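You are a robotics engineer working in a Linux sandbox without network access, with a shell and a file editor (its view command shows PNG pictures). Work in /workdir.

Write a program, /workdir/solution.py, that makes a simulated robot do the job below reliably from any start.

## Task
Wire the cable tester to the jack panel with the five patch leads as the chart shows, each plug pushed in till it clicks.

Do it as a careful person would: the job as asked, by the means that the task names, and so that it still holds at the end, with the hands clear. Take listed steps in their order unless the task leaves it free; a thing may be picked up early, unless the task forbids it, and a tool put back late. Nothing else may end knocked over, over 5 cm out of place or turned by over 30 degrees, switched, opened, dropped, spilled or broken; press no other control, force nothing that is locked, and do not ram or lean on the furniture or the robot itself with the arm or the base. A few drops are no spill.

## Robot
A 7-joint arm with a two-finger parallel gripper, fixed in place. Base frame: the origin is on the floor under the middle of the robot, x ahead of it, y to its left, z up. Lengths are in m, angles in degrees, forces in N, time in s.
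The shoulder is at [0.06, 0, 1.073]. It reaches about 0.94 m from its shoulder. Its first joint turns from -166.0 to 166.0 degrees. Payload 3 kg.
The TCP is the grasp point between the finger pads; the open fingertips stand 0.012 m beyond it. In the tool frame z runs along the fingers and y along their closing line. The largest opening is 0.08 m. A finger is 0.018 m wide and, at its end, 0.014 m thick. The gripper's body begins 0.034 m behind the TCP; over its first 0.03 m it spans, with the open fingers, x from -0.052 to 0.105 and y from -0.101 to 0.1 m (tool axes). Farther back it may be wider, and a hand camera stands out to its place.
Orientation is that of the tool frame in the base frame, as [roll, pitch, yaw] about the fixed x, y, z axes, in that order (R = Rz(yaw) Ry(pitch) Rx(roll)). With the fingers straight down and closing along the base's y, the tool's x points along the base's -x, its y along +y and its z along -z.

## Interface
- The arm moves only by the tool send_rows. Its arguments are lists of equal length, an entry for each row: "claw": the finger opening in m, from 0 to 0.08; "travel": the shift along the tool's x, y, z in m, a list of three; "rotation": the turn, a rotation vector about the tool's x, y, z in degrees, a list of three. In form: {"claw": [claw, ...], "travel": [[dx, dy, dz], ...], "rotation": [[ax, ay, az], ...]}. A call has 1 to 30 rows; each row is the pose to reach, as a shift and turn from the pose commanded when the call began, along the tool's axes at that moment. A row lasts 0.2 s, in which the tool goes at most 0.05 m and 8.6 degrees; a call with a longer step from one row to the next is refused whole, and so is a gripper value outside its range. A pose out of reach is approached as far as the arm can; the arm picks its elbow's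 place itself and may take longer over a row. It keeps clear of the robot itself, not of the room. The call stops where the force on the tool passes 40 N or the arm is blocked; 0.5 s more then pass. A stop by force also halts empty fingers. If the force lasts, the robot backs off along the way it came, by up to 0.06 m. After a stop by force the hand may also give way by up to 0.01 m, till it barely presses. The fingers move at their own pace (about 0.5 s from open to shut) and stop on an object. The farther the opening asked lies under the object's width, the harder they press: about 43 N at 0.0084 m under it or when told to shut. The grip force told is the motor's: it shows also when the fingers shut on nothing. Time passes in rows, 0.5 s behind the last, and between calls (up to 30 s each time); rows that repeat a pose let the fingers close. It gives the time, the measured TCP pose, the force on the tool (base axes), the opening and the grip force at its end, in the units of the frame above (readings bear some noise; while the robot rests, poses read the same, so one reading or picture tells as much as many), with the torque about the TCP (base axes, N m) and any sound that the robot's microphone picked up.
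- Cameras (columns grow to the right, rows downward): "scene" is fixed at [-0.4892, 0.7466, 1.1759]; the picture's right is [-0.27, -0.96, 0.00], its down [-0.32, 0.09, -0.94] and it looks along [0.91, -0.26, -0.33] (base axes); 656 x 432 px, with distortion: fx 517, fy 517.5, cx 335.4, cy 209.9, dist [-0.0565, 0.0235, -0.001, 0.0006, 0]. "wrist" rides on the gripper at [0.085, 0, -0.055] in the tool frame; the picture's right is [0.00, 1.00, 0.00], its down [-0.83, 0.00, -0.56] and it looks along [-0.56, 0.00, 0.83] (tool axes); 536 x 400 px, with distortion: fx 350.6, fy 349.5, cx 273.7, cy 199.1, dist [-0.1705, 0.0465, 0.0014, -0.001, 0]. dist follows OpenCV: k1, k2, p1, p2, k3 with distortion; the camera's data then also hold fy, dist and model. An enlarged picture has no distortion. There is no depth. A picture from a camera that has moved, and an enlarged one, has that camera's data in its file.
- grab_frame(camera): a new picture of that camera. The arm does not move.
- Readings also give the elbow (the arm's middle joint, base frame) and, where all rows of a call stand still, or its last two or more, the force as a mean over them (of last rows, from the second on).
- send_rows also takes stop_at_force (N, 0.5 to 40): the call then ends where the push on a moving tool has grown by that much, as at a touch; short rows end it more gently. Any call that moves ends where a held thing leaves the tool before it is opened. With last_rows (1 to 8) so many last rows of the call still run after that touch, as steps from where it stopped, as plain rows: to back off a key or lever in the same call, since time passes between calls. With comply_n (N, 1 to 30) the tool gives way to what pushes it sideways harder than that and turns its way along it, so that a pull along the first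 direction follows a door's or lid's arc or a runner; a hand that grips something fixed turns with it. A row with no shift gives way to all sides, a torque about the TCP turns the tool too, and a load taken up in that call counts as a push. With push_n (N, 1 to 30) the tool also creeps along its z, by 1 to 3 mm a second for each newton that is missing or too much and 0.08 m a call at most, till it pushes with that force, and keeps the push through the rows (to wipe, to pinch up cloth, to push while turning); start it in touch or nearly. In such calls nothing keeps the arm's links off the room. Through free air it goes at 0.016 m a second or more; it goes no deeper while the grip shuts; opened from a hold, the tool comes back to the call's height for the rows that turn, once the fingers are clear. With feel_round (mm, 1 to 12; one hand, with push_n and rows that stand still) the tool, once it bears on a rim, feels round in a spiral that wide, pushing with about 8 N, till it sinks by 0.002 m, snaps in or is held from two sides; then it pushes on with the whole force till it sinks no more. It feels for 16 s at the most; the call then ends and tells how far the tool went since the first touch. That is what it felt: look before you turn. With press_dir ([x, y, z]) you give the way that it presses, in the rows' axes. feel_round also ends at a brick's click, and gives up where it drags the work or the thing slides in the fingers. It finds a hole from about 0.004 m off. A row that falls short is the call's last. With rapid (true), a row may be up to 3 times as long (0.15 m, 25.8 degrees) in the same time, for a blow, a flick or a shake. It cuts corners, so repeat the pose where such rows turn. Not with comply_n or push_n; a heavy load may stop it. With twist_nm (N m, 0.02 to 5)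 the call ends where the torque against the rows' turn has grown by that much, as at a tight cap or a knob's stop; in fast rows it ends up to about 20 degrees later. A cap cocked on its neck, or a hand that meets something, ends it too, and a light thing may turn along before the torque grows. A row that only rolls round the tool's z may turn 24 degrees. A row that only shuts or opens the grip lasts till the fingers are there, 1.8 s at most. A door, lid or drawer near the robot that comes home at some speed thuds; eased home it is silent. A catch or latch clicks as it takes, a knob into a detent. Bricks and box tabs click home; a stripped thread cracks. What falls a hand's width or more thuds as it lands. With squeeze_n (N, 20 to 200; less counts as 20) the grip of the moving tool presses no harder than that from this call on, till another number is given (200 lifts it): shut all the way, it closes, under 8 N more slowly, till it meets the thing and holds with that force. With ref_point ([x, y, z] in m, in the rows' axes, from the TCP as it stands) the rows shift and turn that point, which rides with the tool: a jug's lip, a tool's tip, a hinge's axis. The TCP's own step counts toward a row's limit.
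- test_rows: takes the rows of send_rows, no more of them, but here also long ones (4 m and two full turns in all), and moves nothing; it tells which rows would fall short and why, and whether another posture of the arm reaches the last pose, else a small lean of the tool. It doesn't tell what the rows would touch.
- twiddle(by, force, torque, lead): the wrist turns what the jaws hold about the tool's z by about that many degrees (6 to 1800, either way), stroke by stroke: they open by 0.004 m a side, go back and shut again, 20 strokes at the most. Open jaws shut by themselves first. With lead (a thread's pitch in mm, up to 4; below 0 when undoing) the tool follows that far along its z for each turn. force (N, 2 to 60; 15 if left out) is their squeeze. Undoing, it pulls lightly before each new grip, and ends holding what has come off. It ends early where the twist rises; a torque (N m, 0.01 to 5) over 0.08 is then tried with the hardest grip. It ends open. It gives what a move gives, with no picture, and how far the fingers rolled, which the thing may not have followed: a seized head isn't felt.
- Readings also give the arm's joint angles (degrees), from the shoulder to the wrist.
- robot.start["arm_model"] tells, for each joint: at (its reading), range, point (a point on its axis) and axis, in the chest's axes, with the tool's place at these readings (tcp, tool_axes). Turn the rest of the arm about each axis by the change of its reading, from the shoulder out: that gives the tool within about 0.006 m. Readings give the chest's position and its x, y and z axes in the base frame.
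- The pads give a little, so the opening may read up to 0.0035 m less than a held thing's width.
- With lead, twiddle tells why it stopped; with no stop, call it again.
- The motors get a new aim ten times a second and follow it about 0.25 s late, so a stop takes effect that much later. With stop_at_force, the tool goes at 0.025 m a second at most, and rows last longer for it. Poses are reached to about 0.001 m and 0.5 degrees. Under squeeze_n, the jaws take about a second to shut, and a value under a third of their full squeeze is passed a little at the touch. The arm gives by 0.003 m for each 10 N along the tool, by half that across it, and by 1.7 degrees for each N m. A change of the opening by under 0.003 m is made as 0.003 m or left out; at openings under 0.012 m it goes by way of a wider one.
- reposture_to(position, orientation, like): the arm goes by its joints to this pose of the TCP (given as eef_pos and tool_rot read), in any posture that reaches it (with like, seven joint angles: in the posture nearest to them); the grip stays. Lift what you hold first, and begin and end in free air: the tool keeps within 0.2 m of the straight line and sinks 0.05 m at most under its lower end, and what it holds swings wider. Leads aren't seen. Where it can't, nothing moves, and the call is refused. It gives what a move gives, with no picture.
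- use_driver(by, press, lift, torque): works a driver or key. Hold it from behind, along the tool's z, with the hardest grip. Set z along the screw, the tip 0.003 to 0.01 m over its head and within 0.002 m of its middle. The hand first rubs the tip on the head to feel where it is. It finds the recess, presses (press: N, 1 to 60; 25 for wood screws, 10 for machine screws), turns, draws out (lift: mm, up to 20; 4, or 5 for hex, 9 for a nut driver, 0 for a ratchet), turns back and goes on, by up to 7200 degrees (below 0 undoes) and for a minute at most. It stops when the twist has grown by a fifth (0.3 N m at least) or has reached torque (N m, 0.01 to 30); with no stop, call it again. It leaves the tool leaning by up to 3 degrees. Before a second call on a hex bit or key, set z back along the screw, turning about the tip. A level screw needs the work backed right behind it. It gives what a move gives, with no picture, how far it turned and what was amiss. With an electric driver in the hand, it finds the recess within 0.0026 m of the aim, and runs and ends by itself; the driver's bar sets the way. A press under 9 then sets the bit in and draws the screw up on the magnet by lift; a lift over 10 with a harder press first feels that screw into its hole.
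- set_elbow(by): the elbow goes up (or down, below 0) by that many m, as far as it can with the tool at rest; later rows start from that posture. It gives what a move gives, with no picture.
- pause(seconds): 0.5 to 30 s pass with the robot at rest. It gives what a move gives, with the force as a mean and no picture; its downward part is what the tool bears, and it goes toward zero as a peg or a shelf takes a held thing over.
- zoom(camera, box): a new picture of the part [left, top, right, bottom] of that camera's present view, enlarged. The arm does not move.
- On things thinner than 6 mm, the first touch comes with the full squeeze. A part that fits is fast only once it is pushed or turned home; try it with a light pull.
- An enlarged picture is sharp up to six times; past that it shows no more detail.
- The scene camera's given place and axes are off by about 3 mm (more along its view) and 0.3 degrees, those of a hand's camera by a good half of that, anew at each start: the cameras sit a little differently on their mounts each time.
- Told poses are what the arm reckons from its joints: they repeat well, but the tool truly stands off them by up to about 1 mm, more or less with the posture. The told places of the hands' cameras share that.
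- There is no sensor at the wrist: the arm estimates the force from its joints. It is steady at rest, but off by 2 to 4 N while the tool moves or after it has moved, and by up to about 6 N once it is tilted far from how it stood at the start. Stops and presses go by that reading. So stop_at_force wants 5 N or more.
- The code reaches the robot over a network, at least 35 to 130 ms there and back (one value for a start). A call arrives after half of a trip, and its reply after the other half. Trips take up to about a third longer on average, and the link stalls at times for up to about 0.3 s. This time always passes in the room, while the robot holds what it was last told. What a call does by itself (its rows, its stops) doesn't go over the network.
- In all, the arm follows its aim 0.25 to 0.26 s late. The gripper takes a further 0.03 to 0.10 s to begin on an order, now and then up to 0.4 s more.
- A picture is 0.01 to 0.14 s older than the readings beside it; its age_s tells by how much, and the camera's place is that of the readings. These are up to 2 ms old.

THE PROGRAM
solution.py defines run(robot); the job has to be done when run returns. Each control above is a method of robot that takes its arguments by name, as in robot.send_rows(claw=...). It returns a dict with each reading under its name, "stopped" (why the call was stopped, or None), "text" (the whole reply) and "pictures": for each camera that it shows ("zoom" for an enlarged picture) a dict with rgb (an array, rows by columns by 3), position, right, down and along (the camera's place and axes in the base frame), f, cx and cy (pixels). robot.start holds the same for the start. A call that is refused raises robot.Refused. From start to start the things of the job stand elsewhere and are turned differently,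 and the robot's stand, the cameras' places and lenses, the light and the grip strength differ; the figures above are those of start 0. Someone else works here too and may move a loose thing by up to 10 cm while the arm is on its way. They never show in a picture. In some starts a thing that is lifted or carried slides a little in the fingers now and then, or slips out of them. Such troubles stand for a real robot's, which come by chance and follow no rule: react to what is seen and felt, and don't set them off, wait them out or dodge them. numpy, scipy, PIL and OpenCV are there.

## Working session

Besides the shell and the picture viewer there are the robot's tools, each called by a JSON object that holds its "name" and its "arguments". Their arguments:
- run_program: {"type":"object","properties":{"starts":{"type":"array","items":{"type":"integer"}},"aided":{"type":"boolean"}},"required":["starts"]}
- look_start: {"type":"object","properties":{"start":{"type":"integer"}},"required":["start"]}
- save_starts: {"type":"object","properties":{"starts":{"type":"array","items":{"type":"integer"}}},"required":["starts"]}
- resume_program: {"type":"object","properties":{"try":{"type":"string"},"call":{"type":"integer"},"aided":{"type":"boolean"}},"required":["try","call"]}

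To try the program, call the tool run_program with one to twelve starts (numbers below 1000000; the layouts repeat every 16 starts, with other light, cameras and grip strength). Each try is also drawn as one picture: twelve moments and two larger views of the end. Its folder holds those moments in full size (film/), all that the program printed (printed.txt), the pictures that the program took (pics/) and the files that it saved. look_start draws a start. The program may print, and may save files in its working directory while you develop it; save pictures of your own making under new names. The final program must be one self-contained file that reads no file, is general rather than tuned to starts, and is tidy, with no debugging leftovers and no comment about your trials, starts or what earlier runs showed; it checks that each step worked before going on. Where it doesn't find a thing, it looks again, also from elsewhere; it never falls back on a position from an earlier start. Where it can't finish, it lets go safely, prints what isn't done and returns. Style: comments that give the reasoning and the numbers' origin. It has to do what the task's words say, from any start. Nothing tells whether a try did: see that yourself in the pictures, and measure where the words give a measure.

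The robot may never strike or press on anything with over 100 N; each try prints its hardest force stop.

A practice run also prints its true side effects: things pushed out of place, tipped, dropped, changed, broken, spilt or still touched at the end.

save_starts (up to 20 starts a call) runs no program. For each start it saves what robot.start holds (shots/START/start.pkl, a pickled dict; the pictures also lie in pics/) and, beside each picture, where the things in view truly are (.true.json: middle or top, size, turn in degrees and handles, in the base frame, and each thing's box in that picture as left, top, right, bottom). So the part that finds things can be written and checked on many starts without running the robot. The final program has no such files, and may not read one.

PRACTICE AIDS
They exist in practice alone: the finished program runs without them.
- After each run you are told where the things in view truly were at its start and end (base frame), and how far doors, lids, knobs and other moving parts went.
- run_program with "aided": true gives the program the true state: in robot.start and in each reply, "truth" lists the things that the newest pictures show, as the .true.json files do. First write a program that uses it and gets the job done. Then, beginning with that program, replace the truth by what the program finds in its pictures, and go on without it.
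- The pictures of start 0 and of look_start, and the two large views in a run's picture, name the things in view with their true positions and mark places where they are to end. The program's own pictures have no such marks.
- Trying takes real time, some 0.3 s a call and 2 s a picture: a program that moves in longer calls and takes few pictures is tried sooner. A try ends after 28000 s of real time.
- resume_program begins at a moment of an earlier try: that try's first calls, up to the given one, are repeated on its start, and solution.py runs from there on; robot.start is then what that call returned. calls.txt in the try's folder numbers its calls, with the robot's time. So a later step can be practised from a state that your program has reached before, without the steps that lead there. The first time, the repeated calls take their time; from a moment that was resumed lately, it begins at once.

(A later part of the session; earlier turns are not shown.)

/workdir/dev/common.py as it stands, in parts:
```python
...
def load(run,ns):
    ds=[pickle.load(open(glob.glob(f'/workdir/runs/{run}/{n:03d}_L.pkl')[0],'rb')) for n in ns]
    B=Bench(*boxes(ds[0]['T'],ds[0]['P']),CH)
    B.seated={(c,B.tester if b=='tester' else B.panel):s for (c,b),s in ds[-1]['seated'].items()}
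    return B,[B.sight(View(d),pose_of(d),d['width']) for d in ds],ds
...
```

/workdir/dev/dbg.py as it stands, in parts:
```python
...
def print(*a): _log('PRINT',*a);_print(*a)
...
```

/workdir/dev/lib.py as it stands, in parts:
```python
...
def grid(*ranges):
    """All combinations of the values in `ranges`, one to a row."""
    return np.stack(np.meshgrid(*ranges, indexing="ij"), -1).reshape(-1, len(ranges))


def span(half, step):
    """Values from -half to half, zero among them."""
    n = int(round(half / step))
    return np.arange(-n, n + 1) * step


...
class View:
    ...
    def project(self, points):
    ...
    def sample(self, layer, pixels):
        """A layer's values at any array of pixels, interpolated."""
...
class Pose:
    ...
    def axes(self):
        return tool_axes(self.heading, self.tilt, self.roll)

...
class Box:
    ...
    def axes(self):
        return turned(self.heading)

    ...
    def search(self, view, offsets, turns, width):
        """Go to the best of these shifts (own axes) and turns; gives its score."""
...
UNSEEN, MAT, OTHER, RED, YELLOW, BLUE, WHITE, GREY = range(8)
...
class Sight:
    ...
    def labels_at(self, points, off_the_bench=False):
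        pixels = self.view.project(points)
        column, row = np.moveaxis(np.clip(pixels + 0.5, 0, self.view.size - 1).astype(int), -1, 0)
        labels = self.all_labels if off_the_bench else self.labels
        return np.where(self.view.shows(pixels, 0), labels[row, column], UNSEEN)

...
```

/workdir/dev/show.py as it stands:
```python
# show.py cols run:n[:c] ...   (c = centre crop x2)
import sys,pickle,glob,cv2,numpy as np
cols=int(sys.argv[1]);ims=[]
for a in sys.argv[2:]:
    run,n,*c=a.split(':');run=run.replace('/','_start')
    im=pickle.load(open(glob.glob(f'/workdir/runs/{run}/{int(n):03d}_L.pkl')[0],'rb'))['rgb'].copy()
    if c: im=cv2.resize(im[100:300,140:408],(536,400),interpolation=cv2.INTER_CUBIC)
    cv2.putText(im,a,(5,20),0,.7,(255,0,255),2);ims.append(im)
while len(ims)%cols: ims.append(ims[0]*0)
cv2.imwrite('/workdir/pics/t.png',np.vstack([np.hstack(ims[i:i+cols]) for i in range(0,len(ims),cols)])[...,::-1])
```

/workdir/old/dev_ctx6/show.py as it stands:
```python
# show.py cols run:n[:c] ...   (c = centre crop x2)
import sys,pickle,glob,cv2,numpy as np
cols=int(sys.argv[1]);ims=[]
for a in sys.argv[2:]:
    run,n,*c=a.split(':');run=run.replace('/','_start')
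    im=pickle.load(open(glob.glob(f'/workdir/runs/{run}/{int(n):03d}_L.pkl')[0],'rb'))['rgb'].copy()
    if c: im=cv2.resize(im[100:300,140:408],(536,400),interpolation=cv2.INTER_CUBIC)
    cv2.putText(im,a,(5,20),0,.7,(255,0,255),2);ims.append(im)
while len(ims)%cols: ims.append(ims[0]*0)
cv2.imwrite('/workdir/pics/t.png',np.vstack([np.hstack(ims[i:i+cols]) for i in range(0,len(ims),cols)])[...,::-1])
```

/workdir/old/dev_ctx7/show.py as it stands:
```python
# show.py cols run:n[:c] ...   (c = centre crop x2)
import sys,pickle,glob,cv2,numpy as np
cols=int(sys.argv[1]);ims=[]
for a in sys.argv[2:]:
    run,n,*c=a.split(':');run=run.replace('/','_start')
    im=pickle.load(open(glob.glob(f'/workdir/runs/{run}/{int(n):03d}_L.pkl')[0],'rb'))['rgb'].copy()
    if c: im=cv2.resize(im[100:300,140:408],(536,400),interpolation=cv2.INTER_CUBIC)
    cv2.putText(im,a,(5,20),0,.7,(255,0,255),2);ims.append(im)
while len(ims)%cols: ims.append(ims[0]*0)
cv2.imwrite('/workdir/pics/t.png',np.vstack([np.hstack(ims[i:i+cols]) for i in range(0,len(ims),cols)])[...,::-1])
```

View /workdir/pics/all1.png

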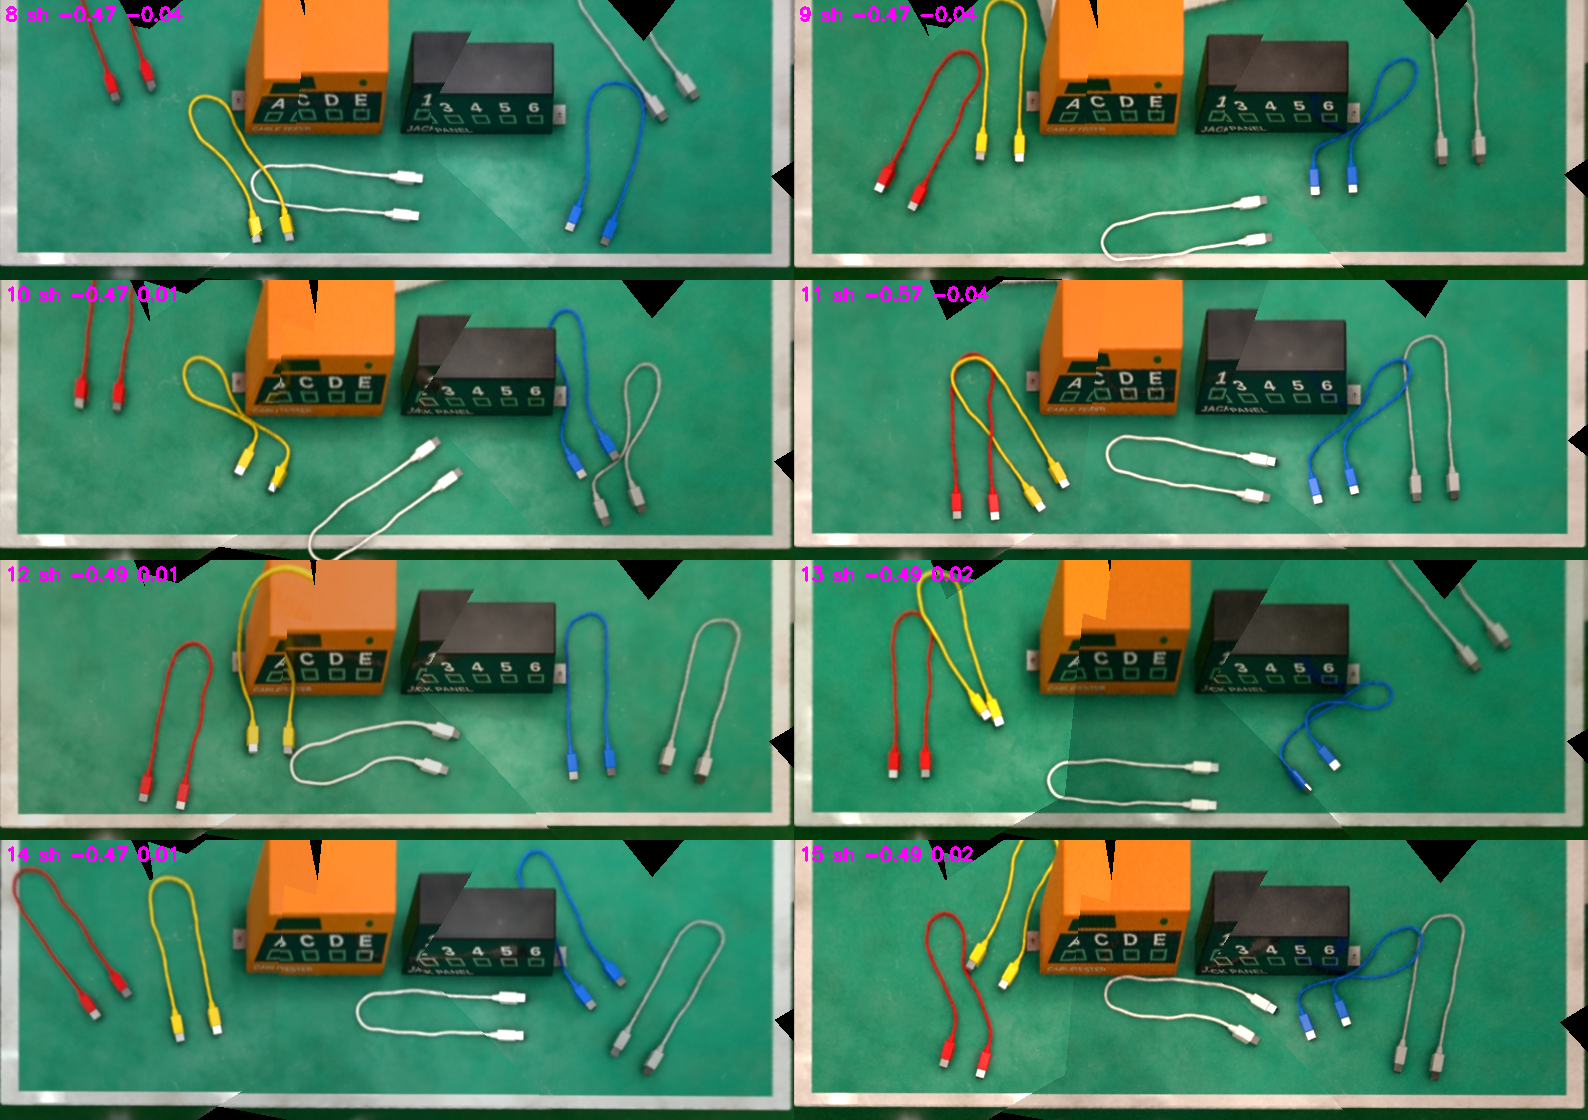

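```bash
cd /workdir && cp -r dev old/dev_ctx8 && for r in 028/64 028/76 022/12 025/60; do echo == $r; python dev/brief.py $r yellow | cut -c1-230 | head -24; done
```

```text
== 028/64
c23  y[-127,83]h169 y[-136,27]h173 > #10 t92 top14 0,25,30,tw171 w13.9 LP1/0.28 ih[-2.3,-0.5,1.3],t89,y1 pT26.2
c55  yP y[-75,85]h84 > #15 t90 top18 180,-25,30,tw-93 w13.6 sd
c77  yP y[-98,95]h103 > #19 t90 top19 180,-25,15,tw-93 w17.7 sd
c101  yP y[-141,82]h107 > #23 t90 top18 0,25,0,tw79 w16.8 0,25,0,tw79,roll,-20.0 w13.6 ih[-1.,-0.4,-3.7],t89,y1 pT25.7
== 028/76
c203  y[-61,106]h170 y[-69,57]h-158 > #44 t80 top21 180,-25,0,tw-21 w12.4 sd short  short 
c227  y[-131,125]h168 y[-51,76]h-151 > #48 t78 top23 0,25,15,tw167 w12.6 LK1 0.14 [-120. -420.] 150 sd ! lay on its side.
c258  y[-44,-553]h-119 y[-106,-427]h149 > #52 t60 top39 0,25,-15,tw186 w13.0 LP1/0.28 ih[-9.9,0.2,8.9],t66,y-89 pF32. ih[-13.,-0.2,10.5],t53,y-90 pF32.5 ih[-14.7,0.2,8.5],t59,y-90 pF31.2 ih[-12.4,0.7,11.2],t42,y-90 pF32.1 LK1/0.18
c392  y[-5,323]h-100 y[-101,399]h-155 > ! is not where it was.
c406  y[-5,321]h-102 y[-100,399]h-157 > ! is not where it was.
c420  y[-5,323]h-100 y[-102,399]h-155 > ! is not where it was.
c434  y[-5,322]h-100 y[-102,399]h-157 > ! is not where it was.
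c448  y[-5,322]h-100 y[-101,399]h-155 > ! is not where it was.
c462  y[-4,322]h-100 y[-101,399]h-157 > ! is not where it was.
c477  y[-5,322]h-100 y[-102,399]h-157 > ! is not where it was.
c492  y[-5,323]h-100 y[-102,399]h-155 > ! is not where it was.
c506  y[-5,322]h-100 y[-101,399]h-157 > ! is not where it was.
c520  y[-5,321]h-100 y[-100,400]h-157 > ! is not where it was.
c534  y[-5,322]h-100 y[-102,399]h-155 > ! is not where it was.
c548  y[-5,322]h-100 y[-102,399]h-155 > ! is not where it was.
c562  y[-5,322]h-100 y[-102,398]h-157 > ! is not where it was.
c576  y[-5,322]h-100 y[-102,399]h-155 > ! is not where it was.
c590  y[-5,321]h-100 y[-102,398]h-157 > ! is not where it was.
c604  y[-5,322]h-100 y[-101,399]h-155 > ! is not where it was.
c618  y[-5,322]h-100 y[-101,399]h-155 > ! is not where it was.
c632  y[-5,322]h-100 y[-102,398]h-157 > ! is not where it was.
c646  y[-5,322]h-100 y[-101,399]h-157 > ! is not where it was.
c661  y[-5,322]h-100 y[-102,399]h-155 > ! is not where it was.
c675  y[-5,322]h-102 y[-102,399]h-155 > ! is not where it was.
== 022/12
c22  y[-68,37]h178 y[-65,94]h176 > #10 t95 top16 180,-25,0,tw-12 w13.6 sd short  short 
c46  y[-68,39]h-167 y[-136,143]h167 > #14 t94 top22 0,25,0,tw154 !fingers missed .
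c219  y[-68,49]h-165 y[-135,146]h165 > #44 t90 top19 0,25,0,tw147 w12.1 LP1/0.28 ! is on its side in fingers. sd
c259  y[-80,-201]h-34 > #52 t87 top15 0,25,0,tw-4 w13.6 LP-1 0.25 ih[,1.1,-0.4,1.1],t87,y-180 pT22.9
c289  yP y[-154,-322]h-28 > #57 t90 top19 0,25,0,tw21 !fingers missed .
c309  yP y[-153,-320]h-23 > #61 t90 top19 0,25,0,tw23 !fingers missed .
c328  yP y[-154,-320]h-23 > #65 t90 top19 0,25,0,tw26 !fingers missed .
c348  yP y[-153,-319]h-19 > #69 t90 top19 0,25,0,tw22 !fingers missed .
c366  yP y[-153,-320]h-23 > UNPLUG HEARD  LT-1 0.28 ih[,0.4,0.3,-0.1],t90,y-180 pT22.5 short 
c392  yT y[-139,-147]h-41 > #77 t70 top30 0,25,0,tw-16 !fingers missed . short 
c413  yT y[-139,-147]h-43 > #81 t69 top31 0,25,0,tw-16 !fingers missed . short 
c433  yT y[-140,-148]h-41 > #85 t69 top31 0,25,0,tw-16 !fingers missed . short 
c453  yT y[-139,-147]h-41 > #89 t69 top32 0,25,0,tw-16 short  !fingers did not get down be short 
c473  yT y[-140,-147]h-41 > UNPLUG HEARD  LT1 0.28 ih[-0.6,0.3,1.8],t90,y-180 pT23.6
c500  yT y[-153,341]h111 > #97 t90 top17 0,25,0,tw68 w12.4 ! is on its side in fingers. sd
c525  yT y[-157,-183]h-124 > UNPLUG HEARD  LP1 0.28 ih[-0.1,-0.2,1.6],t90,y-180 pT24.8
c550  yP y[-137,-59]h21 > #105 t83 top19 0,25,60,cord,tw92 !fingers did not get down be
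c571  yP y[-137,-57]h23 > #109 t83 top19 180,-25,-30,tw182 w12.1 sd
c595  yP y[-139,-1]h30 > #113 t83 top19 0,25,0,tw33 w12.1 ! is on its side in fingers. sd short 
c619  yP y[-85,78]h23 > #117 t85 top19 0,25,0,tw14 w12.4 ! is on its side in fingers. sd short 
c644  yP y[-81,42]h6 > UNPLUG HEARD  LT1 0.28 ih[0.9,0.3,2.1],t90,y-180 pT21.6
c671  yT y[-121,267]h13 > UNPLUG HEARD  LP-1 0.25 ih[-0.9,-0.2,1.2],t90,y-180 pT24.4
c698  yP y[-185,-380]h-88 > #129 t53 top38 0,25,0,tw-36 w14.6 ih[-2.6,-0.3,10.1],t58,y-180 pF20.9 ih[-2.8,0.,10.,],t58,y-180 pF21.4 short  short  !arm fell short of tester. sd short  short  short 
c736  yP y[-75,72]h-6 > #135 t100 top21 0,25,0,tw-12 w12.1 ! is on its side in fingers. sd short  short  short  short 
== 025/60
c22  y[-69,37]h178 y[-64,93]h176 > #10 t95 top16 180,-25,0,tw-12 w13.6 sd short 
c45  y[-69,40]h-169 y[-133,139]h169 > #14 t93 top21 0,25,0,tw148 w18.4 0,25,0,tw148,roll,20.0 !fingers did not get down be
c94  y[-126,147]h141 y[-117,80]h178 > #22 t83 top19 0,25,0,tw122 w12.2 0,25,0,tw122,roll,-20.0 w12.2 LT1/0.28 ! is not straight in fingers sd
```

```bash
cd /workdir && grep -n "STOPPED\|PRINT\|take\|survey" runs/028_start79/log.txt | sed -n '28,70p' | cut -c1-260; tail -1 runs/028_start79/log.txt | cut -c1-900
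```

```text
73:[623s #59 c307] survey 3 seated wP wT gP gT bT  | r[-119,239]h163 r[-133,185]h163 y[-4,147]h148 y[24,195]h148 b[-145,-242]h-13
75:[637s #60 c311]  take blue 0 -25 skew 0  twist 27
78:[664s #63 c329] survey 3 seated wP wT gP gT bT  | r[-133,185]h163 r[-119,239]h163 y[-4,147]h148 y[25,195]h148 b[-127,-221]h-13
85:[733s #67 c354] survey 3 seated wP wT gP gT bT  | r[-118,239]h163 r[-134,185]h165 y[-4,148]h148 y[24,196]h148 b[-143,-265]h-15
87:[744s #68 c357]  take blue 0 25 skew -30  twist -4
91:[771s #69 c372] STOPPED send_rows [] stopped in row 4: the force on the tool passed its limit at 52 N (the readings are from after the stop); the commanded pose is now [-4.7, 2.4, -8.5] [0.6169, 0.0853, 0.8992]
92:[773s #69 c373] STOPPED send_rows [] stopped in row 4: the force on the tool passed its limit at 53 N (the readings are from after the stop); the commanded pose is now [-4.0, 4.4, -10.8] [0.6058, 0.0572, 0.9186]
93:[775s #69 c374] STOPPED reposture_to ['position', 'orientation', 'like'] the force on the tool passed its limit at 47 N (the readings are from after the stop); the commanded pose is now the measured one [-4.9, 2.5, -16.1] [0.6055, 0.0734, 0.9326]
94:[776s #69 c375] STOPPED reposture_to ['position', 'orientation', 'like'] the force on the tool passed its limit at 50 N (the readings are from after the stop); the commanded pose is now the measured one [-5.5, 2.3, -16.7] [0.603, 0.0836, 0.9416]
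95:[778s #70 c377] STOPPED send_rows [] stopped in row 5: the force on the tool passed its limit at 47 N (the readings are from after the stop); the commanded pose is now [3.7, -2.2, -17.5] [0.5068, 0.1241, 0.97]
96:[780s #70 c378] STOPPED reposture_to ['position', 'orientation', 'like'] the force on the tool passed its limit at 50 N (the readings are from after the stop); the commanded pose is now the measured one [5.4, -5.3, -21.3] [0.498, 0.1299, 0.9745]
97:[781s #70 c379] STOPPED reposture_to ['position', 'orientation', 'like'] the force on the tool passed its limit at 59 N (the readings are from after the stop); the commanded pose is now the measured one [6.1, -3.7, -22.7] [0.495, 0.134, 0.9769]
98:[782s #71 c381] STOPPED send_rows [] stopped in row 3: the force on the tool passed its limit at 46 N (the readings are from after the stop); the commanded pose is now [7.2, -6.3, -15.7] [0.4806, 0.1517, 0.9692]
99:[784s #71 c382] STOPPED reposture_to ['position', 'orientation', 'like'] the force on the tool passed its limit at 50 N (the readings are from after the stop); the commanded pose is now the measured one [4.7, -1.7, -7.3] [0.4695, 0.1723, 0.9707]
100:[786s #71 c383] STOPPED reposture_to ['position', 'orientation', 'like'] the force on the tool passed its limit at 49 N (the readings are from after the stop); the commanded pose is now the measured one [6.6, -4.6, -16.0] [0.4706, 0.17, 0.9776]
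101:[787s #72 c385] STOPPED send_rows [] stopped in row 3: the force on the tool passed its limit at 46 N (the readings are from after the stop); the commanded pose is now [10.0, -10.3, -16.8] [0.4525, 0.192, 0.9607]
102:[788s #72 c386] STOPPED reposture_to ['position', 'orientation', 'like'] the force on the tool passed its limit at 59 N (the readings are from after the stop); the commanded pose is now the measured one [12.3, -9.0, -17.6] [0.4494, 0.196, 0.9566]
103:[791s #73 c389] STOPPED send_rows [] stopped in row 4: the force on the tool passed its limit at 46 N (the readings are from after the stop); the commanded pose is now [3.5, 4.4, -9.7] [0.4443, 0.1281, 0.9661]
104:[795s #73 c390] STOPPED reposture_to ['position', 'orientation', 'like'] the force on the tool passed its limit at 47 N (the readings are from after the stop); the commanded pose is now the measured one [1.4, 8.4, -13.7] [0.442, 0.1085, 0.9638]
105:[796s #74 c392] STOPPED send_rows [] stopped in row 3: the force on the tool passed its limit at 66 N (the readings are from after the stop); the commanded pose is now [6.7, -5.3, -8.0] [0.4242, 0.1308, 0.958]
106:[797s #74 c393] STOPPED reposture_to ['position', 'orientation', 'like'] the force on the tool passed its limit at 53 N (the readings are from after the stop); the commanded pose is now the measured one [15.5, -4.1, -20.2] [0.4146, 0.1427, 0.958]
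107:[798s #75 c395] STOPPED send_rows [] stopped in row 6: the force on the tool passed its limit at 53 N (the readings are from after the stop); the commanded pose is now [-8.7, 5.1, -15.9] [0.5536, 0.1225, 0.9717]
108:[806s #75 c396] STOPPED reposture_to ['position', 'orientation', 'like'] the force on the tool passed its limit at 55 N (the readings are from after the stop); the commanded pose is now the measured one [-5.3, 4.7, -9.9] [0.5744, 0.1185, 0.9637]
110:[816s #77 c401] survey 7 seated wP wT gP gT bT bP  | y[25,195]h148 y[-3,147]h150
112:[832s #78 c405]  take yellow 180 -25 skew -30  twist -81
115:[867s #81 c427] survey 3 seated wP wT gP gT bT bP  | r[-133,186]h169 r[-119,239]h163 y[-65,154]h174 y[-41,299]h137
117:[884s #82 c432]  take yellow 0 25 skew 0  twist 107
122:[937s #86 c459] survey 3 seated wP wT gP gT bT bP yP  | r[-119,239]h163 r[-133,186]h169 y[-134,43]h51
124:[946s #87 c462]  take yellow 0 25 skew 0  twist 48
126:[957s #87 c470] STOPPED send_rows [] stopped in row 5: the held thing left the tool; the commanded pose is now the measured one [-2.1, -0.2, -0.3] [0.2899, 0.2606, 0.8519]
127:[958s #87 c470] PRINT Trying again, as the yellow plug slipped out of the fingers.
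128:[972s #90 c480] survey 3 seated wP wT gP gT bT bP yP  | r[-119,240]h163 r[-133,186]h169 y[-123,35]h51
130:[984s #91 c483]  take yellow 0 25 skew 0  twist 51
135:[1023s #95 c505] survey 3 seated wP wT gP gT bT bP yP yT  | r[-118,239]h163 r[-133,185]h169
137:[1040s #96 c510]  take red 0 25 skew 0  twist 132
142:[1097s #100 c536] survey 3 seated wP wT gP gT bT bP yP yT rT  | r[-132,268]h47
144:[1113s #101 c540]  take red 0 25 skew 0  twist 10
148:[1163s #105 c564] survey 3 seated wP wT gP gT bT bP yP yT rT rP  | 
149:[1163s #105 c564] PRINT All five leads are wired as the chart shows.
[1163s #105 c564] end; real 1637 cpu 193 repostures 73 {'stopped in row #: it sank and bears again, or is held from two sides; the commanded pose i': 12, 'stopped in row #: the force on the tool changed by as much as was asked; the commanded pos': 1, 'stopped in row #: the force on the tool passed its limit at # N (the readings are from aft': 8, 'the force on the tool passed its limit at # N (the readings are from after the stop); the ': 10, 'stopped in row #: the held thing left the tool; the commanded pose is now the measured one': 1}
```

```bash
cd /workdir && python dev/show.py 3 028/79:67 028/79:68 028/79:69 028/79:70 028/79:72 028/79:73
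```

```text
(no output)
```

View /workdir/pics/t.png

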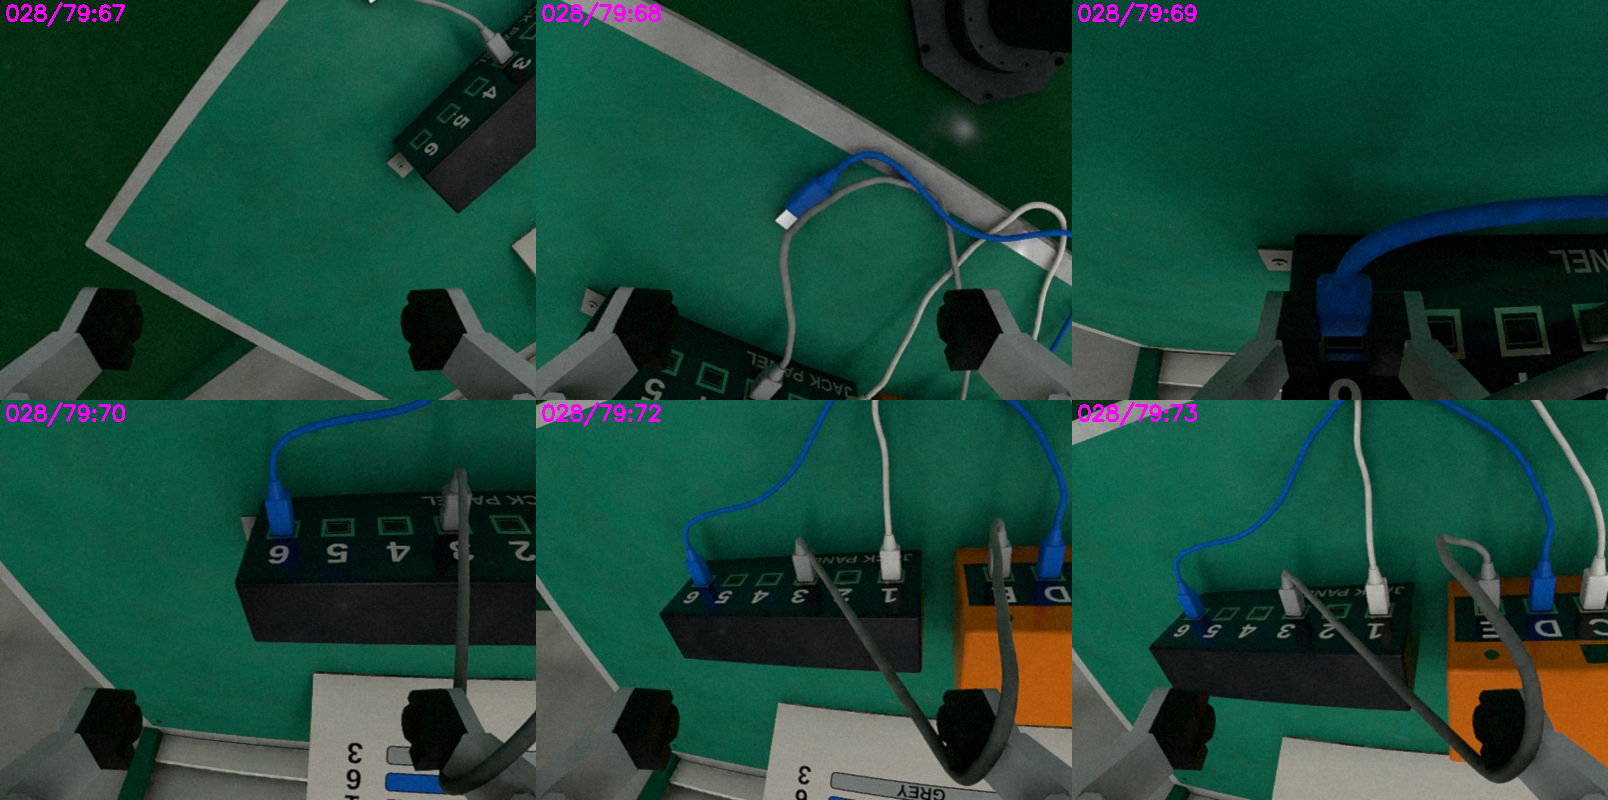

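```bash
cd /workdir && sed -n '168,198p' runs/028_start64/joints.txt | cut -c1-130; for r in runs/028_*; do echo $r $(grep -c " short" $r/log.txt) $(awk '{gsub(/[\[,]/,"",$3); if ($3>100||$3<-100) n++} END{print n+0}' $r/joints.txt) $(wc -l < $r/joints.txt); done; grep -h " short" runs/028_*/log.txt | cut -c1-110 | head -50
```

```text
221 send_rows [-88, -36, 161, 124, 86, -2, -53] [0.3392, 0.4893, 0.7935] [1.2, 0.8, 1.5]
222 send_rows [-87, -36, 160, 124, 86, -2, -53] [0.3401, 0.4888, 0.7946] [1.8, 0.6, 1.3]
223 send_rows [-86, -37, 158, 124, 88, -1, -54] [0.3386, 0.4882, 0.7947] [1.0, 2.1, 0.8]
225 send_rows [-80, -40, 148, 123, 71, 9, -36] [0.3575, 0.5075, 0.7963] [-1.7, -3.0, 2.6]
226 send_rows [-80, -40, 148, 122, 71, 9, -36] [0.3578, 0.5085, 0.7954] [1.0, 0.8, 2.6]
227 send_rows [-52, -28, 116, 132, 49, 21, -17] [0.3497, 0.4993, 0.9307] [1.5, 1.3, 0.2]
228 send_rows [-36, -26, 114, 104, 25, 71, -16] [0.0908, 0.5969, 1.0435] [2.2, 1.5, 0.8]
229 reposture_to [87, 12, 0, 105, 0, 67, 0] [0.0902, 0.5971, 1.0429] [0.9, 1.9, 1.0]
231 send_rows [69, -18, -16, 141, -5, 62, 4] [0.3124, 0.332, 1.0439] [2.6, 2.1, 0.9]
233 send_rows [48, -6, -32, 127, -3, 62, 3] [0.5397, 0.1234, 1.0448] [1.7, 0.9, 3.0]
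234 reposture_to [14, -5, 0, 127, 0, 62, 0] [0.5396, 0.1238, 1.0442] [0.8, 2.0, 2.0]
236 send_rows [53, 32, 32, 100, -28, 59, -53] [0.187, 0.6365, 0.9323] [1.8, 2.9, 1.2]
237 reposture_to [82, 28, -2, 101, -8, 55, -65] [0.1874, 0.6362, 0.9319] [1.3, 2.6, 0.7]
238 send_rows [82, 32, -2, 102, -9, 48, -64] [0.1854, 0.6358, 0.8777] [1.5, -0.4, 1.4]
240 send_rows [81, 27, -1, 101, -8, 54, -65] [0.1852, 0.6359, 0.9297] [1.6, 1.1, 1.5]
241 send_rows [115, 30, -35, 107, -3, 44, 82] [0.1754, 0.6433, 0.9302] [1.7, 2.0, -0.3]
242 send_rows [118, 40, -39, 93, 1, 64, 111] [0.1739, 0.6444, 0.9301] [0.2, 3.6, -0.3]
243 reposture_to [118, 40, -39, 93, 1, 64, 111] [0.1741, 0.6439, 0.9298] [1.1, 3.4, -0.1]
245 send_rows [115, 55, -36, 92, 8, 52, 112] [0.1738, 0.6447, 0.7788] [1.9, 1.5, 1.8]
246 send_rows [116, 59, -37, 90, 12, 51, 110] [0.1736, 0.645, 0.7569] [1.6, 1.3, 0.1]
247 send_rows [116, 59, -37, 90, 12, 51, 110] [0.1736, 0.645, 0.7571] [1.9, 1.3, 0.5]
248 send_rows [118, 54, -39, 89, 10, 57, 111] [0.1596, 0.658, 0.8173] [1.6, 0.3, 0.4]
249 send_rows [116, 58, -37, 88, 11, 54, 111] [0.1596, 0.6588, 0.7774] [1.4, 1.7, 1.7]
250 send_rows [115, 60, -36, 87, 11, 53, 111] [0.1594, 0.6584, 0.759] [1.5, 1.2, 1.8]
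251 send_rows [115, 60, -36, 87, 11, 53, 111] [0.1592, 0.6582, 0.7587] [1.4, 1.2, 1.5]
252 send_rows [120, 44, -42, 88, 6, 67, 110] [0.1477, 0.6634, 0.9301] [1.9, 1.4, -0.5]
253 send_rows [110, 14, -24, 105, 6, 67, -4] [0.0905, 0.5973, 1.0437] [0.1, 1.2, -1.1]
255 send_rows [91, -22, -36, 141, -14, 64, 11] [0.3122, 0.3317, 1.0438] [1.6, 1.0, 0.4]
256 reposture_to [52, -18, 1, 141, 0, 62, 0] [0.3123, 0.3313, 1.0435] [1.5, 0.6, -0.2]
258 send_rows [31, -4, -16, 127, -1, 63, 1] [0.5399, 0.1249, 1.0429] [0.8, 3.3, 0.9]
260 send_rows [68, 30, 16, 97, -17, 60, -48] [0.171, 0.6461, 0.9312] [0.7, 1.5, 1.2]
runs/028_start64 3 277 324
runs/028_start65 0 259 277
runs/028_start68 3 172 249
runs/028_start73 0 148 282
runs/028_start75 0 139 377
runs/028_start76 4 818 896
runs/028_start77 5 259 334
runs/028_start79 9 337 434
[356s #33 c179]   short [  6.  12. -20.] 2 [-119,-12,163,148,-23,-6,25]
[387s #35 c191]   short [ -7.  -6. 126.] 1 [-125,-31,164,132,-54,-11,54]
[388s #35 c192]   short [ 103. -292.  238.] -30 [-125,-30,164,132,-54,-10,54]
[143s #19 c73]   short [-192.   42.   86.] 25 [7,11,50,125,163,-33,-165]
[316s #34 c157]   short [-185.   18.  105.] 30 [164,28,-100,153,61,24,-36]
[384s #39 c186]   short [-169.   24.   85.] 25 [15,10,46,125,163,-33,-161]
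[244s #25 c110]   short [-246.   70.   99.] 28 [8,14,41,122,164,-33,-170]
[484s #44 c219]   short [ -0.  -0. 103.] 0 [-37,53,81,163,-117,54,105]
[486s #44 c220]   short [-77.  54. 197.] 38 [-36,26,87,161,-103,29,104]
[888s #70 c385]   short [-208.   41.  107.] 30 [160,29,-100,154,68,24,-46]
[79s #12 c44]   short [  84. -214.   96.] -42 [-20,20,44,115,164,-33,-185]
[132s #17 c70]   short [-205.   51.   92.] 27 [164,29,-108,153,57,31,-42]
[321s #34 c164]   short [-157.  122.   75.] 25 [111,-10,-57,139,164,-33,-168]
[688s #63 c326]   short [-184.   22.  105.] 31 [163,28,-99,153,62,23,-36]
[848s #76 c406]   short [-241.   84.   89.] 27 [-4,13,52,124,163,-33,-173]
[175s #19 c92]   short [  90. -221.   99.] -44 [-19,21,45,115,163,-33,-184]
[227s #24 c119]   short [-215.   58.   96.] 29 [161,30,-106,154,62,30,-45]
[486s #44 c237]   short [-217.   61.   88.] 26 [3,12,50,124,163,-33,-169]
[518s #48 c252]   short [ -2.  -0. -13.] 0 [163,-30,-155,162,7,-33,-27]
[522s #48 c254]   short [-0.  1. 42.] 0 [116,-1,-125,159,-88,-12,58]
[523s #48 c255]   short [ 164. -119.  155.] -28 [118,-2,-126,157,-95,-11,65]
[721s #64 c347]   short [-214.   60.   87.] 26 [2,12,52,124,163,-33,-167]
[812s #76 c398]   short [ -7.  -1. -15.] 1 [36,0,34,120,0,64,0]
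[1010s #92 c498]   short [-185.   21.  105.] 30 [164,28,-99,153,62,22,-37]
```

```bash
cd /workdir && python dev/show.py 3 028/76:7 028/76:8 028/76:9 025/60:10 025/60:11 025/60:12; head -8 runs/028_start76/log.txt | cut -c1-250; head -12 runs/025_start60/log.txt | cut -c1-250; ls runs/028_start76 | grep -v pkl; ls shots 2>/dev/null | head -30
```

```text
[28s #14 c27] survey 3 seated  | r[-144,197]h166 r[-133,253]h166 y[-64,36]h177 y[-60,92]h-179 b[-110,-386]h-175 b[-105,-443]h-175 w[-109,-174]h-108 w[-56,-192]h-108 g[-99,-530]h164 g[-116,-584]h164
[44s #15 c30]  close white sc 0.9 moved [-1.1 -2. ] err [-0.7 -0.5  0.5] 0 size [0.014, 0.013, 0.051] tilt 90 [0.74, 0.753]
[44s #15 c30]  take white 0 25 skew 30  twist -53
[56s #15 c37]   w 0.0139 F 31.8 dz -0.3 [-104,-38,132,155,-17,-12,88]
[56s #15 c37]  lay panel 1.0 0.28
[78s #16 c47]   in hand [-0.9  1.1 -2.8] tilt 118 yaw 3 w 0.0135
[78s #16 c48] STOPPED send_rows ['push_n', 'feel_round', 'press_dir'] stopped in row 3: it sank and bears again, or is held from two sides; the commanded pose is now the measured one [-0.1, -0.9, 3.3] [0.5068, 0.2073, 0.7887]
[91s #16 c48]   push 30 4 False [20.6  0.6 -6.6] [17,27,16,131,110,-1,-126] it sank and bears again, or is held from two sides; 
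[26s #9 c22] survey 3 seated  | r[-149,196]h167 r[-139,251]h167 y[-69,37]h178 y[-64,93]h176 b[-104,-387]h-174 b[-99,-442]h-174 w[-108,-174]h-107 w[-56,-192]h-109 g[-92,-529]h165 g[-107,-583]h165
[41s #10 c25]  close yellow sc 0.91 moved [1.1 0.1] err [ 0.5 -0.3 -1.5] 0 size [0.014, 0.013, 0.051] tilt 95 [0.739, 0.756]
[41s #10 c25]  take yellow 180 -25 skew 0  twist -12
[51s #10 c32]   w 0.0136 F 41.5 dz 0.6 [-9,41,50,143,-128,30,110]
[53s #10 c33]  set down [-129, 135, -26]
[60s #10 c37]   short [ 1.  0. 46.] 0 [-65,16,117,164,-96,17,100]
[75s #13 c45] survey 3 seated  | r[-150,196]h167 r[-139,251]h167 y[-69,40]h-169 y[-133,139]h169 b[-104,-387]h-174 b[-99,-442]h-174 w[-56,-191]h-109 w[-109,-174]h-109 g[-93,-529]h165 g[-107,-583]h165
[94s #14 c49]  close yellow sc 0.81 moved [2.1 0.4] err [ 3.  -0.7 -3.5] -6 size [0.014, 0.013, 0.051] tilt 93 [0.739, 0.761]
[94s #14 c49]  take yellow 0 25 skew 0  twist 148
[103s #14 c55]   w 0.0184 F 41.3 dz 0.1 [46,24,13,142,10,37,-162]
[106s #14 c57]  take yellow 0 25 skew 0  twist 148 roll 20.0
[110s #14 c62] STOPPED send_rows ['stop_at_force'] stopped in row 6: the force on the tool changed by as much as was asked; the commanded pose now lies on the row's line, as far alo [0.7, 2.5, 3.0] [0.2249, 0.3443, 0.7743]
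calls.txt
film
film.png
joints.txt
log.txt
pics
printed.txt
solution.py
0
1
10
11
12
13
14
15
16
17
18
19
2
20
21
22
23
24
25
26
27
28
29
3
30
31
32
33
34
35
```

View /workdir/pics/t.png

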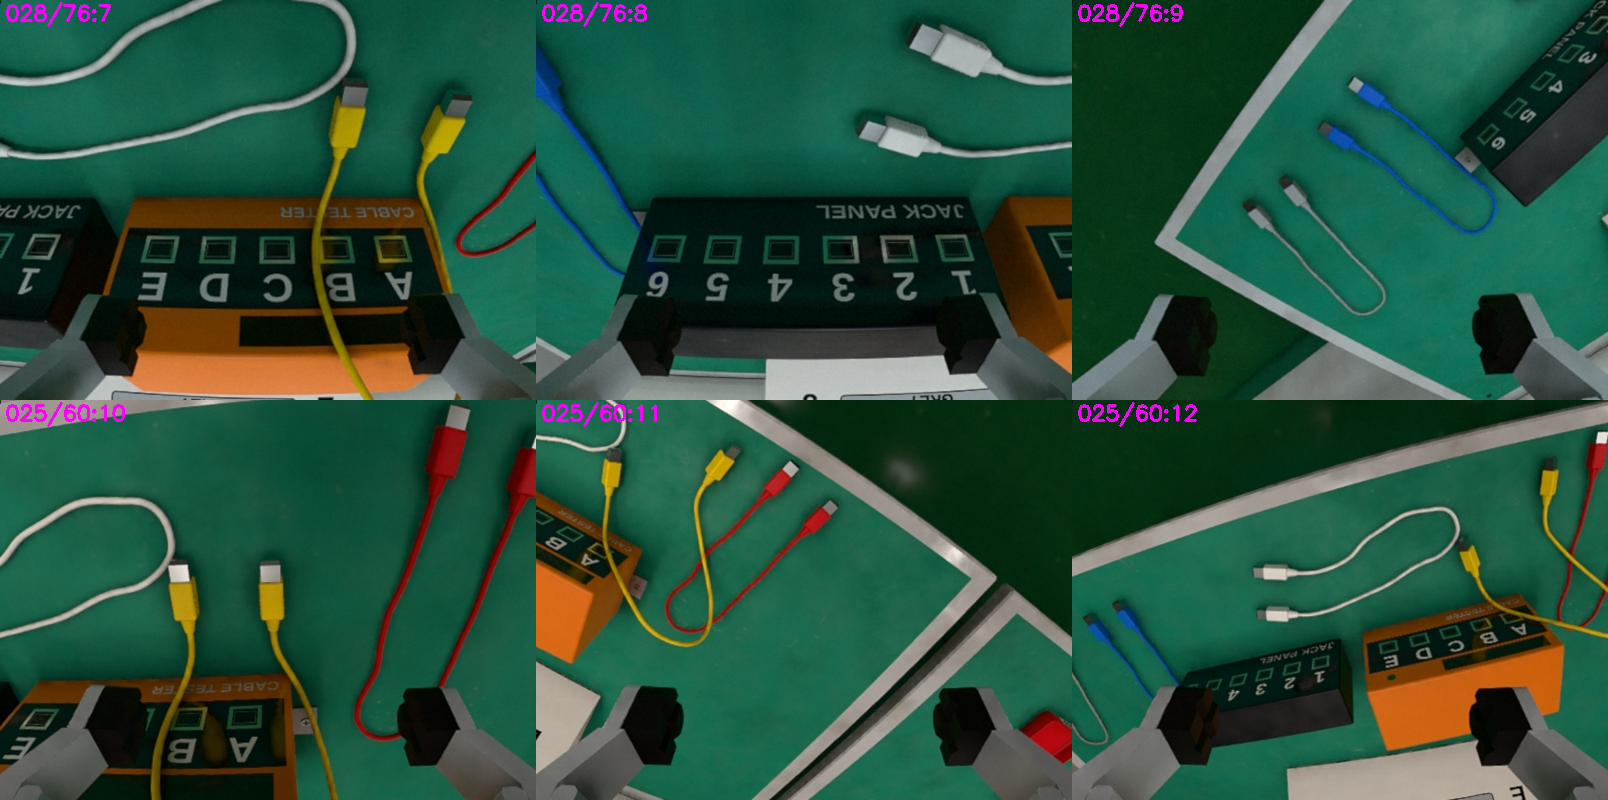

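```bash
cd /workdir && cat > dev/t_across.py <<'E'
from common import *
import re
for r in sorted(glob.glob('/workdir/runs/02[01258]_*'),key=lambda r:int(r.split('start')[1])%16):
    l=[x for x in open(r+'/log.txt') if 'survey' in x][0];n=int(re.search(r'#(\d+)',l)[1]);k=int(re.search(r'survey (\d+)',l)[1])
    B,S,ds=load(os.path.basename(r),list(range(n-k+1,n+1)))
    out=[]
    for colour in (RED,YELLOW,BLUE):
        row=[]
        for th in (0.95,0.7,0.5):
            count=0
            for box in B.boxes:
                points = box.origin + grid([0.0], span(box.offsets[0] + 0.012, 0.002), span(0.014, 0.002)) @ box.axes.T
                sight = min(S, key=lambda s: np.linalg.norm(s.view.project(box.origin) - s.view.centre))
                paint = sight.view.sample(sight.view.colour, sight.view.project(points))
                count += ((paint.max(1) > th * sight.mat_level) & (sight.labels_at(points, True) == colour)).sum()
            row.append(int(count))
        out.append(row)
    print(os.path.basename(r),int(r.split('start')[1])%16,k,out)
E
cd dev && python t_across.py
```

```text
025_start48 0 3 [[0, 0, 0], [71, 92, 115], [0, 0, 0]]
028_start64 0 3 [[0, 0, 0], [65, 88, 108], [0, 0, 15]]
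021_start0 0 3 [[0, 0, 0], [68, 86, 101], [0, 0, 0]]
022_start0 0 3 [[0, 0, 0], [62, 80, 98], [0, 0, 2]]
028_start65 1 3 [[0, 0, 0], [95, 159, 251], [0, 0, 0]]
022_start1 1 3 [[0, 0, 0], [99, 164, 266], [0, 0, 0]]
025_start49 1 3 [[0, 0, 0], [115, 192, 318], [0, 0, 0]]
021_start1 1 3 [[0, 0, 0], [103, 162, 247], [0, 0, 0]]
021_start2 2 3 [[0, 0, 0], [0, 15, 50], [0, 0, 3]]
020_start3 3 3 [[0, 0, 0], [0, 0, 0], [0, 0, 0]]
025_start52 4 3 [[0, 0, 0], [0, 12, 38], [0, 0, 0]]
028_start68 4 3 [[0, 0, 0], [0, 17, 37], [0, 0, 0]]
021_start4 4 3 [[0, 0, 0], [0, 0, 3], [0, 0, 0]]
022_start5 5 3 [[0, 0, 0], [0, 0, 0], [0, 0, 0]]
021_start5 5 3 [[0, 0, 0], [0, 0, 0], [0, 0, 0]]
022_start6 6 3 [[0, 0, 0], [0, 0, 0], [0, 0, 7]]
021_start6 6 3 [[0, 0, 0], [0, 0, 0], [0, 0, 0]]
022_start7 7 3 [[0, 0, 0], [0, 0, 39], [0, 0, 0]]
021_start7 7 3 [[0, 0, 0], [0, 0, 37], [0, 0, 0]]
021_start8 8 3 [[0, 0, 0], [0, 1, 21], [0, 0, 0]]
020_start9 9 3 [[0, 0, 0], [0, 0, 0], [0, 0, 9]]
025_start57 9 3 [[0, 0, 0], [0, 0, 0], [0, 0, 0]]
028_start73 9 3 [[0, 0, 0], [0, 0, 0], [0, 0, 4]]
022_start9 9 3 [[0, 0, 0], [0, 0, 0], [0, 0, 0]]
022_start10 10 3 [[0, 0, 0], [0, 23, 95], [0, 0, 2]]
025_start59 11 3 [[0, 0, 0], [0, 6, 12], [0, 0, 1]]
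028_start75 11 3 [[0, 0, 0], [0, 9, 60], [0, 0, 0]]
022_start11 11 3 [[0, 0, 0], [0, 5, 12], [0, 0, 0]]
022_start12 12 3 [[0, 0, 0], [21, 64, 97], [0, 0, 0]]
028_start76 12 3 [[0, 0, 0], [8, 47, 72], [0, 0, 1]]
025_start60 12 3 [[0, 0, 0], [25, 51, 94], [0, 0, 0]]
025_start61 13 3 [[0, 0, 0], [0, 0, 0], [0, 4, 54]]
028_start77 13 3 [[0, 0, 0], [0, 0, 0], [0, 1, 32]]
022_start13 13 3 [[0, 0, 0], [0, 0, 0], [0, 0, 0]]
022_start14 14 3 [[0, 0, 0], [0, 0, 0], [0, 0, 0]]
025_start63 15 3 [[0, 0, 0], [0, 0, 0], [0, 6, 28]]
028_start79 15 3 [[0, 0, 0], [0, 0, 0], [0, 1, 13]]
022_start15 15 3 [[0, 0, 0], [0, 0, 0], [0, 0, 11]]
```

```bash
cd /workdir/dev && sed -i 's/(0.95,0.7,0.5)/(0.9,0.85,0.8)/' t_across.py && python t_across.py | awk '{print $2,$7,$8,$9}' | grep -v "\[0, 0, 0\]," | tr '\n' ';'; sed -n '183,194p' ../runs/028_start64/calls.txt | cut -c1-150; sed -n '368,373p' ../runs/028_start79/calls.txt | cut -c1-150
```

```text
0 [75, 78, 82],;0 [71, 75, 76],;0 [68, 75, 80],;0 [66, 72, 74],;1 [102, 114, 122],;1 [111, 124, 138],;1 [122, 132, 152],;1 [110, 121, 130],;2 [0, 2, 4],;4 [0, 3, 6],;4 [0, 2, 7],;10 [0, 1, 3],;11 [0, 0, 1],;11 [1, 2, 2],;11 [0, 0, 1],;12 [25, 34, 40],;12 [11, 24, 28],;12 [30, 31, 36],;183 359.6 s grab_frame
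184 371.5 s send_rows
185 372.3 s send_rows
186 373.3 s send_rows
187 374.2 s send_rows
188 374.3 s grab_frame
189 384.3 s send_rows
190 386.2 s send_rows
191 387.0 s send_rows
192 388.4 s send_rows
193 390.4 s reposture_to
194 396.8 s reposture_to
368 765.2 s send_rows
369 765.3 s grab_frame
370 769.5 s send_rows
371 770.8 s send_rows
372 773.4 s send_rows
373 775.3 s send_rows
```

```bash
cd /workdir && grep -h HEARD runs/02*/log.txt | sed 's/^\[[^]]*\] //' | sed 's/[0-9.]\+/#/g' | sort | uniq -c; for r in runs/02[1258]_*; do grep -B1 HEARD $r/log.txt | grep -v "^--" | paste - - | grep -v UNPLUG | cut -c1-220 | sed "s|^|$r |"; done | head -20
```

```text
     21 HEARD ['heard: pop']
      4 HEARD ['heard: thud']
      1 HEARD ['heard: thud, thud']
runs/021_start6 [187s #21 c102]   short [ -1.   2. -73.] 0 [163, -27, -113, 166, 46, -33, -49]	[187s #21 c103] HEARD ['heard: thud']
runs/022_start11 [1017s #85 c460]  set down [-107, -320, -27]	[1026s #85 c464] HEARD ['heard: thud']
runs/022_start13 [245s #25 c120] PRINT Trying again, as the fingers missed the blue plug.	[248s #25 c123] HEARD ['heard: thud']
runs/022_start14 [704s #63 c342] STOPPED send_rows [] stopped in row 6: the held thing left the tool; the commanded pose is now the measured one [-1.6, 1.3, -2.5] [0.406, -0.2954, 0.8602]	[704s #63 c342] HEARD ['heard: thud']
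runs/025_start48 [692s #55 c324]  set down [-127, -320, -24]	[695s #55 c327] HEARD ['heard: thud, thud']
```

```bash
cd /workdir && cat runs/02[01258]_*/log.txt | grep -A1 "in hand" | grep -v STOPPED | grep "in hand" | sed 's/.*yaw \(-\?[0-9]*\) w /\1 /' | awk '{y=($1>60&&$1<120)||($1<-60&&$1>-120)?"side":"flat"; print y,$2}' | sort | uniq -c; cat runs/02[01258]_*/log.txt | grep "  w 0.01" | awk '{printf "%.1f %d\n",$5*1000,int($7/5)*5}' | awk '$1<14.2' | sort | uniq -c | tr '\n' ';' | tr -s ' '
```

```text
      1 flat 0.0124
      7 flat 0.0132
     15 flat 0.0133
     56 flat 0.0134
    113 flat 0.0135
     97 flat 0.0136
    142 flat 0.0137
     18 flat 0.0138
     12 flat 0.0139
      2 flat 0.0146
      1 side 0.0122
      4 side 0.013
 1 11.9 40; 1 12.0 35; 11 12.1 35; 4 12.1 40; 4 12.2 35; 6 12.2 40; 3 12.3 35; 1 12.4 30; 2 12.4 35; 6 12.4 40; 1 12.6 30; 1 13.0 30; 2 13.3 30; 8 13.3 35; 2 13.3 40; 10 13.4 35; 27 13.4 40; 10 13.5 30; 39 13.5 35; 51 13.5 40; 20 13.6 30; 41 13.6 35; 32 13.6 40; 59 13.7 30; 73 13.7 35; 56 13.7 40; 9 13.8 30; 7 13.8 35; 8 13.8 40; 14 13.9 30; 5 13.9 35; 4 13.9 40; 1 14.0 35;
```

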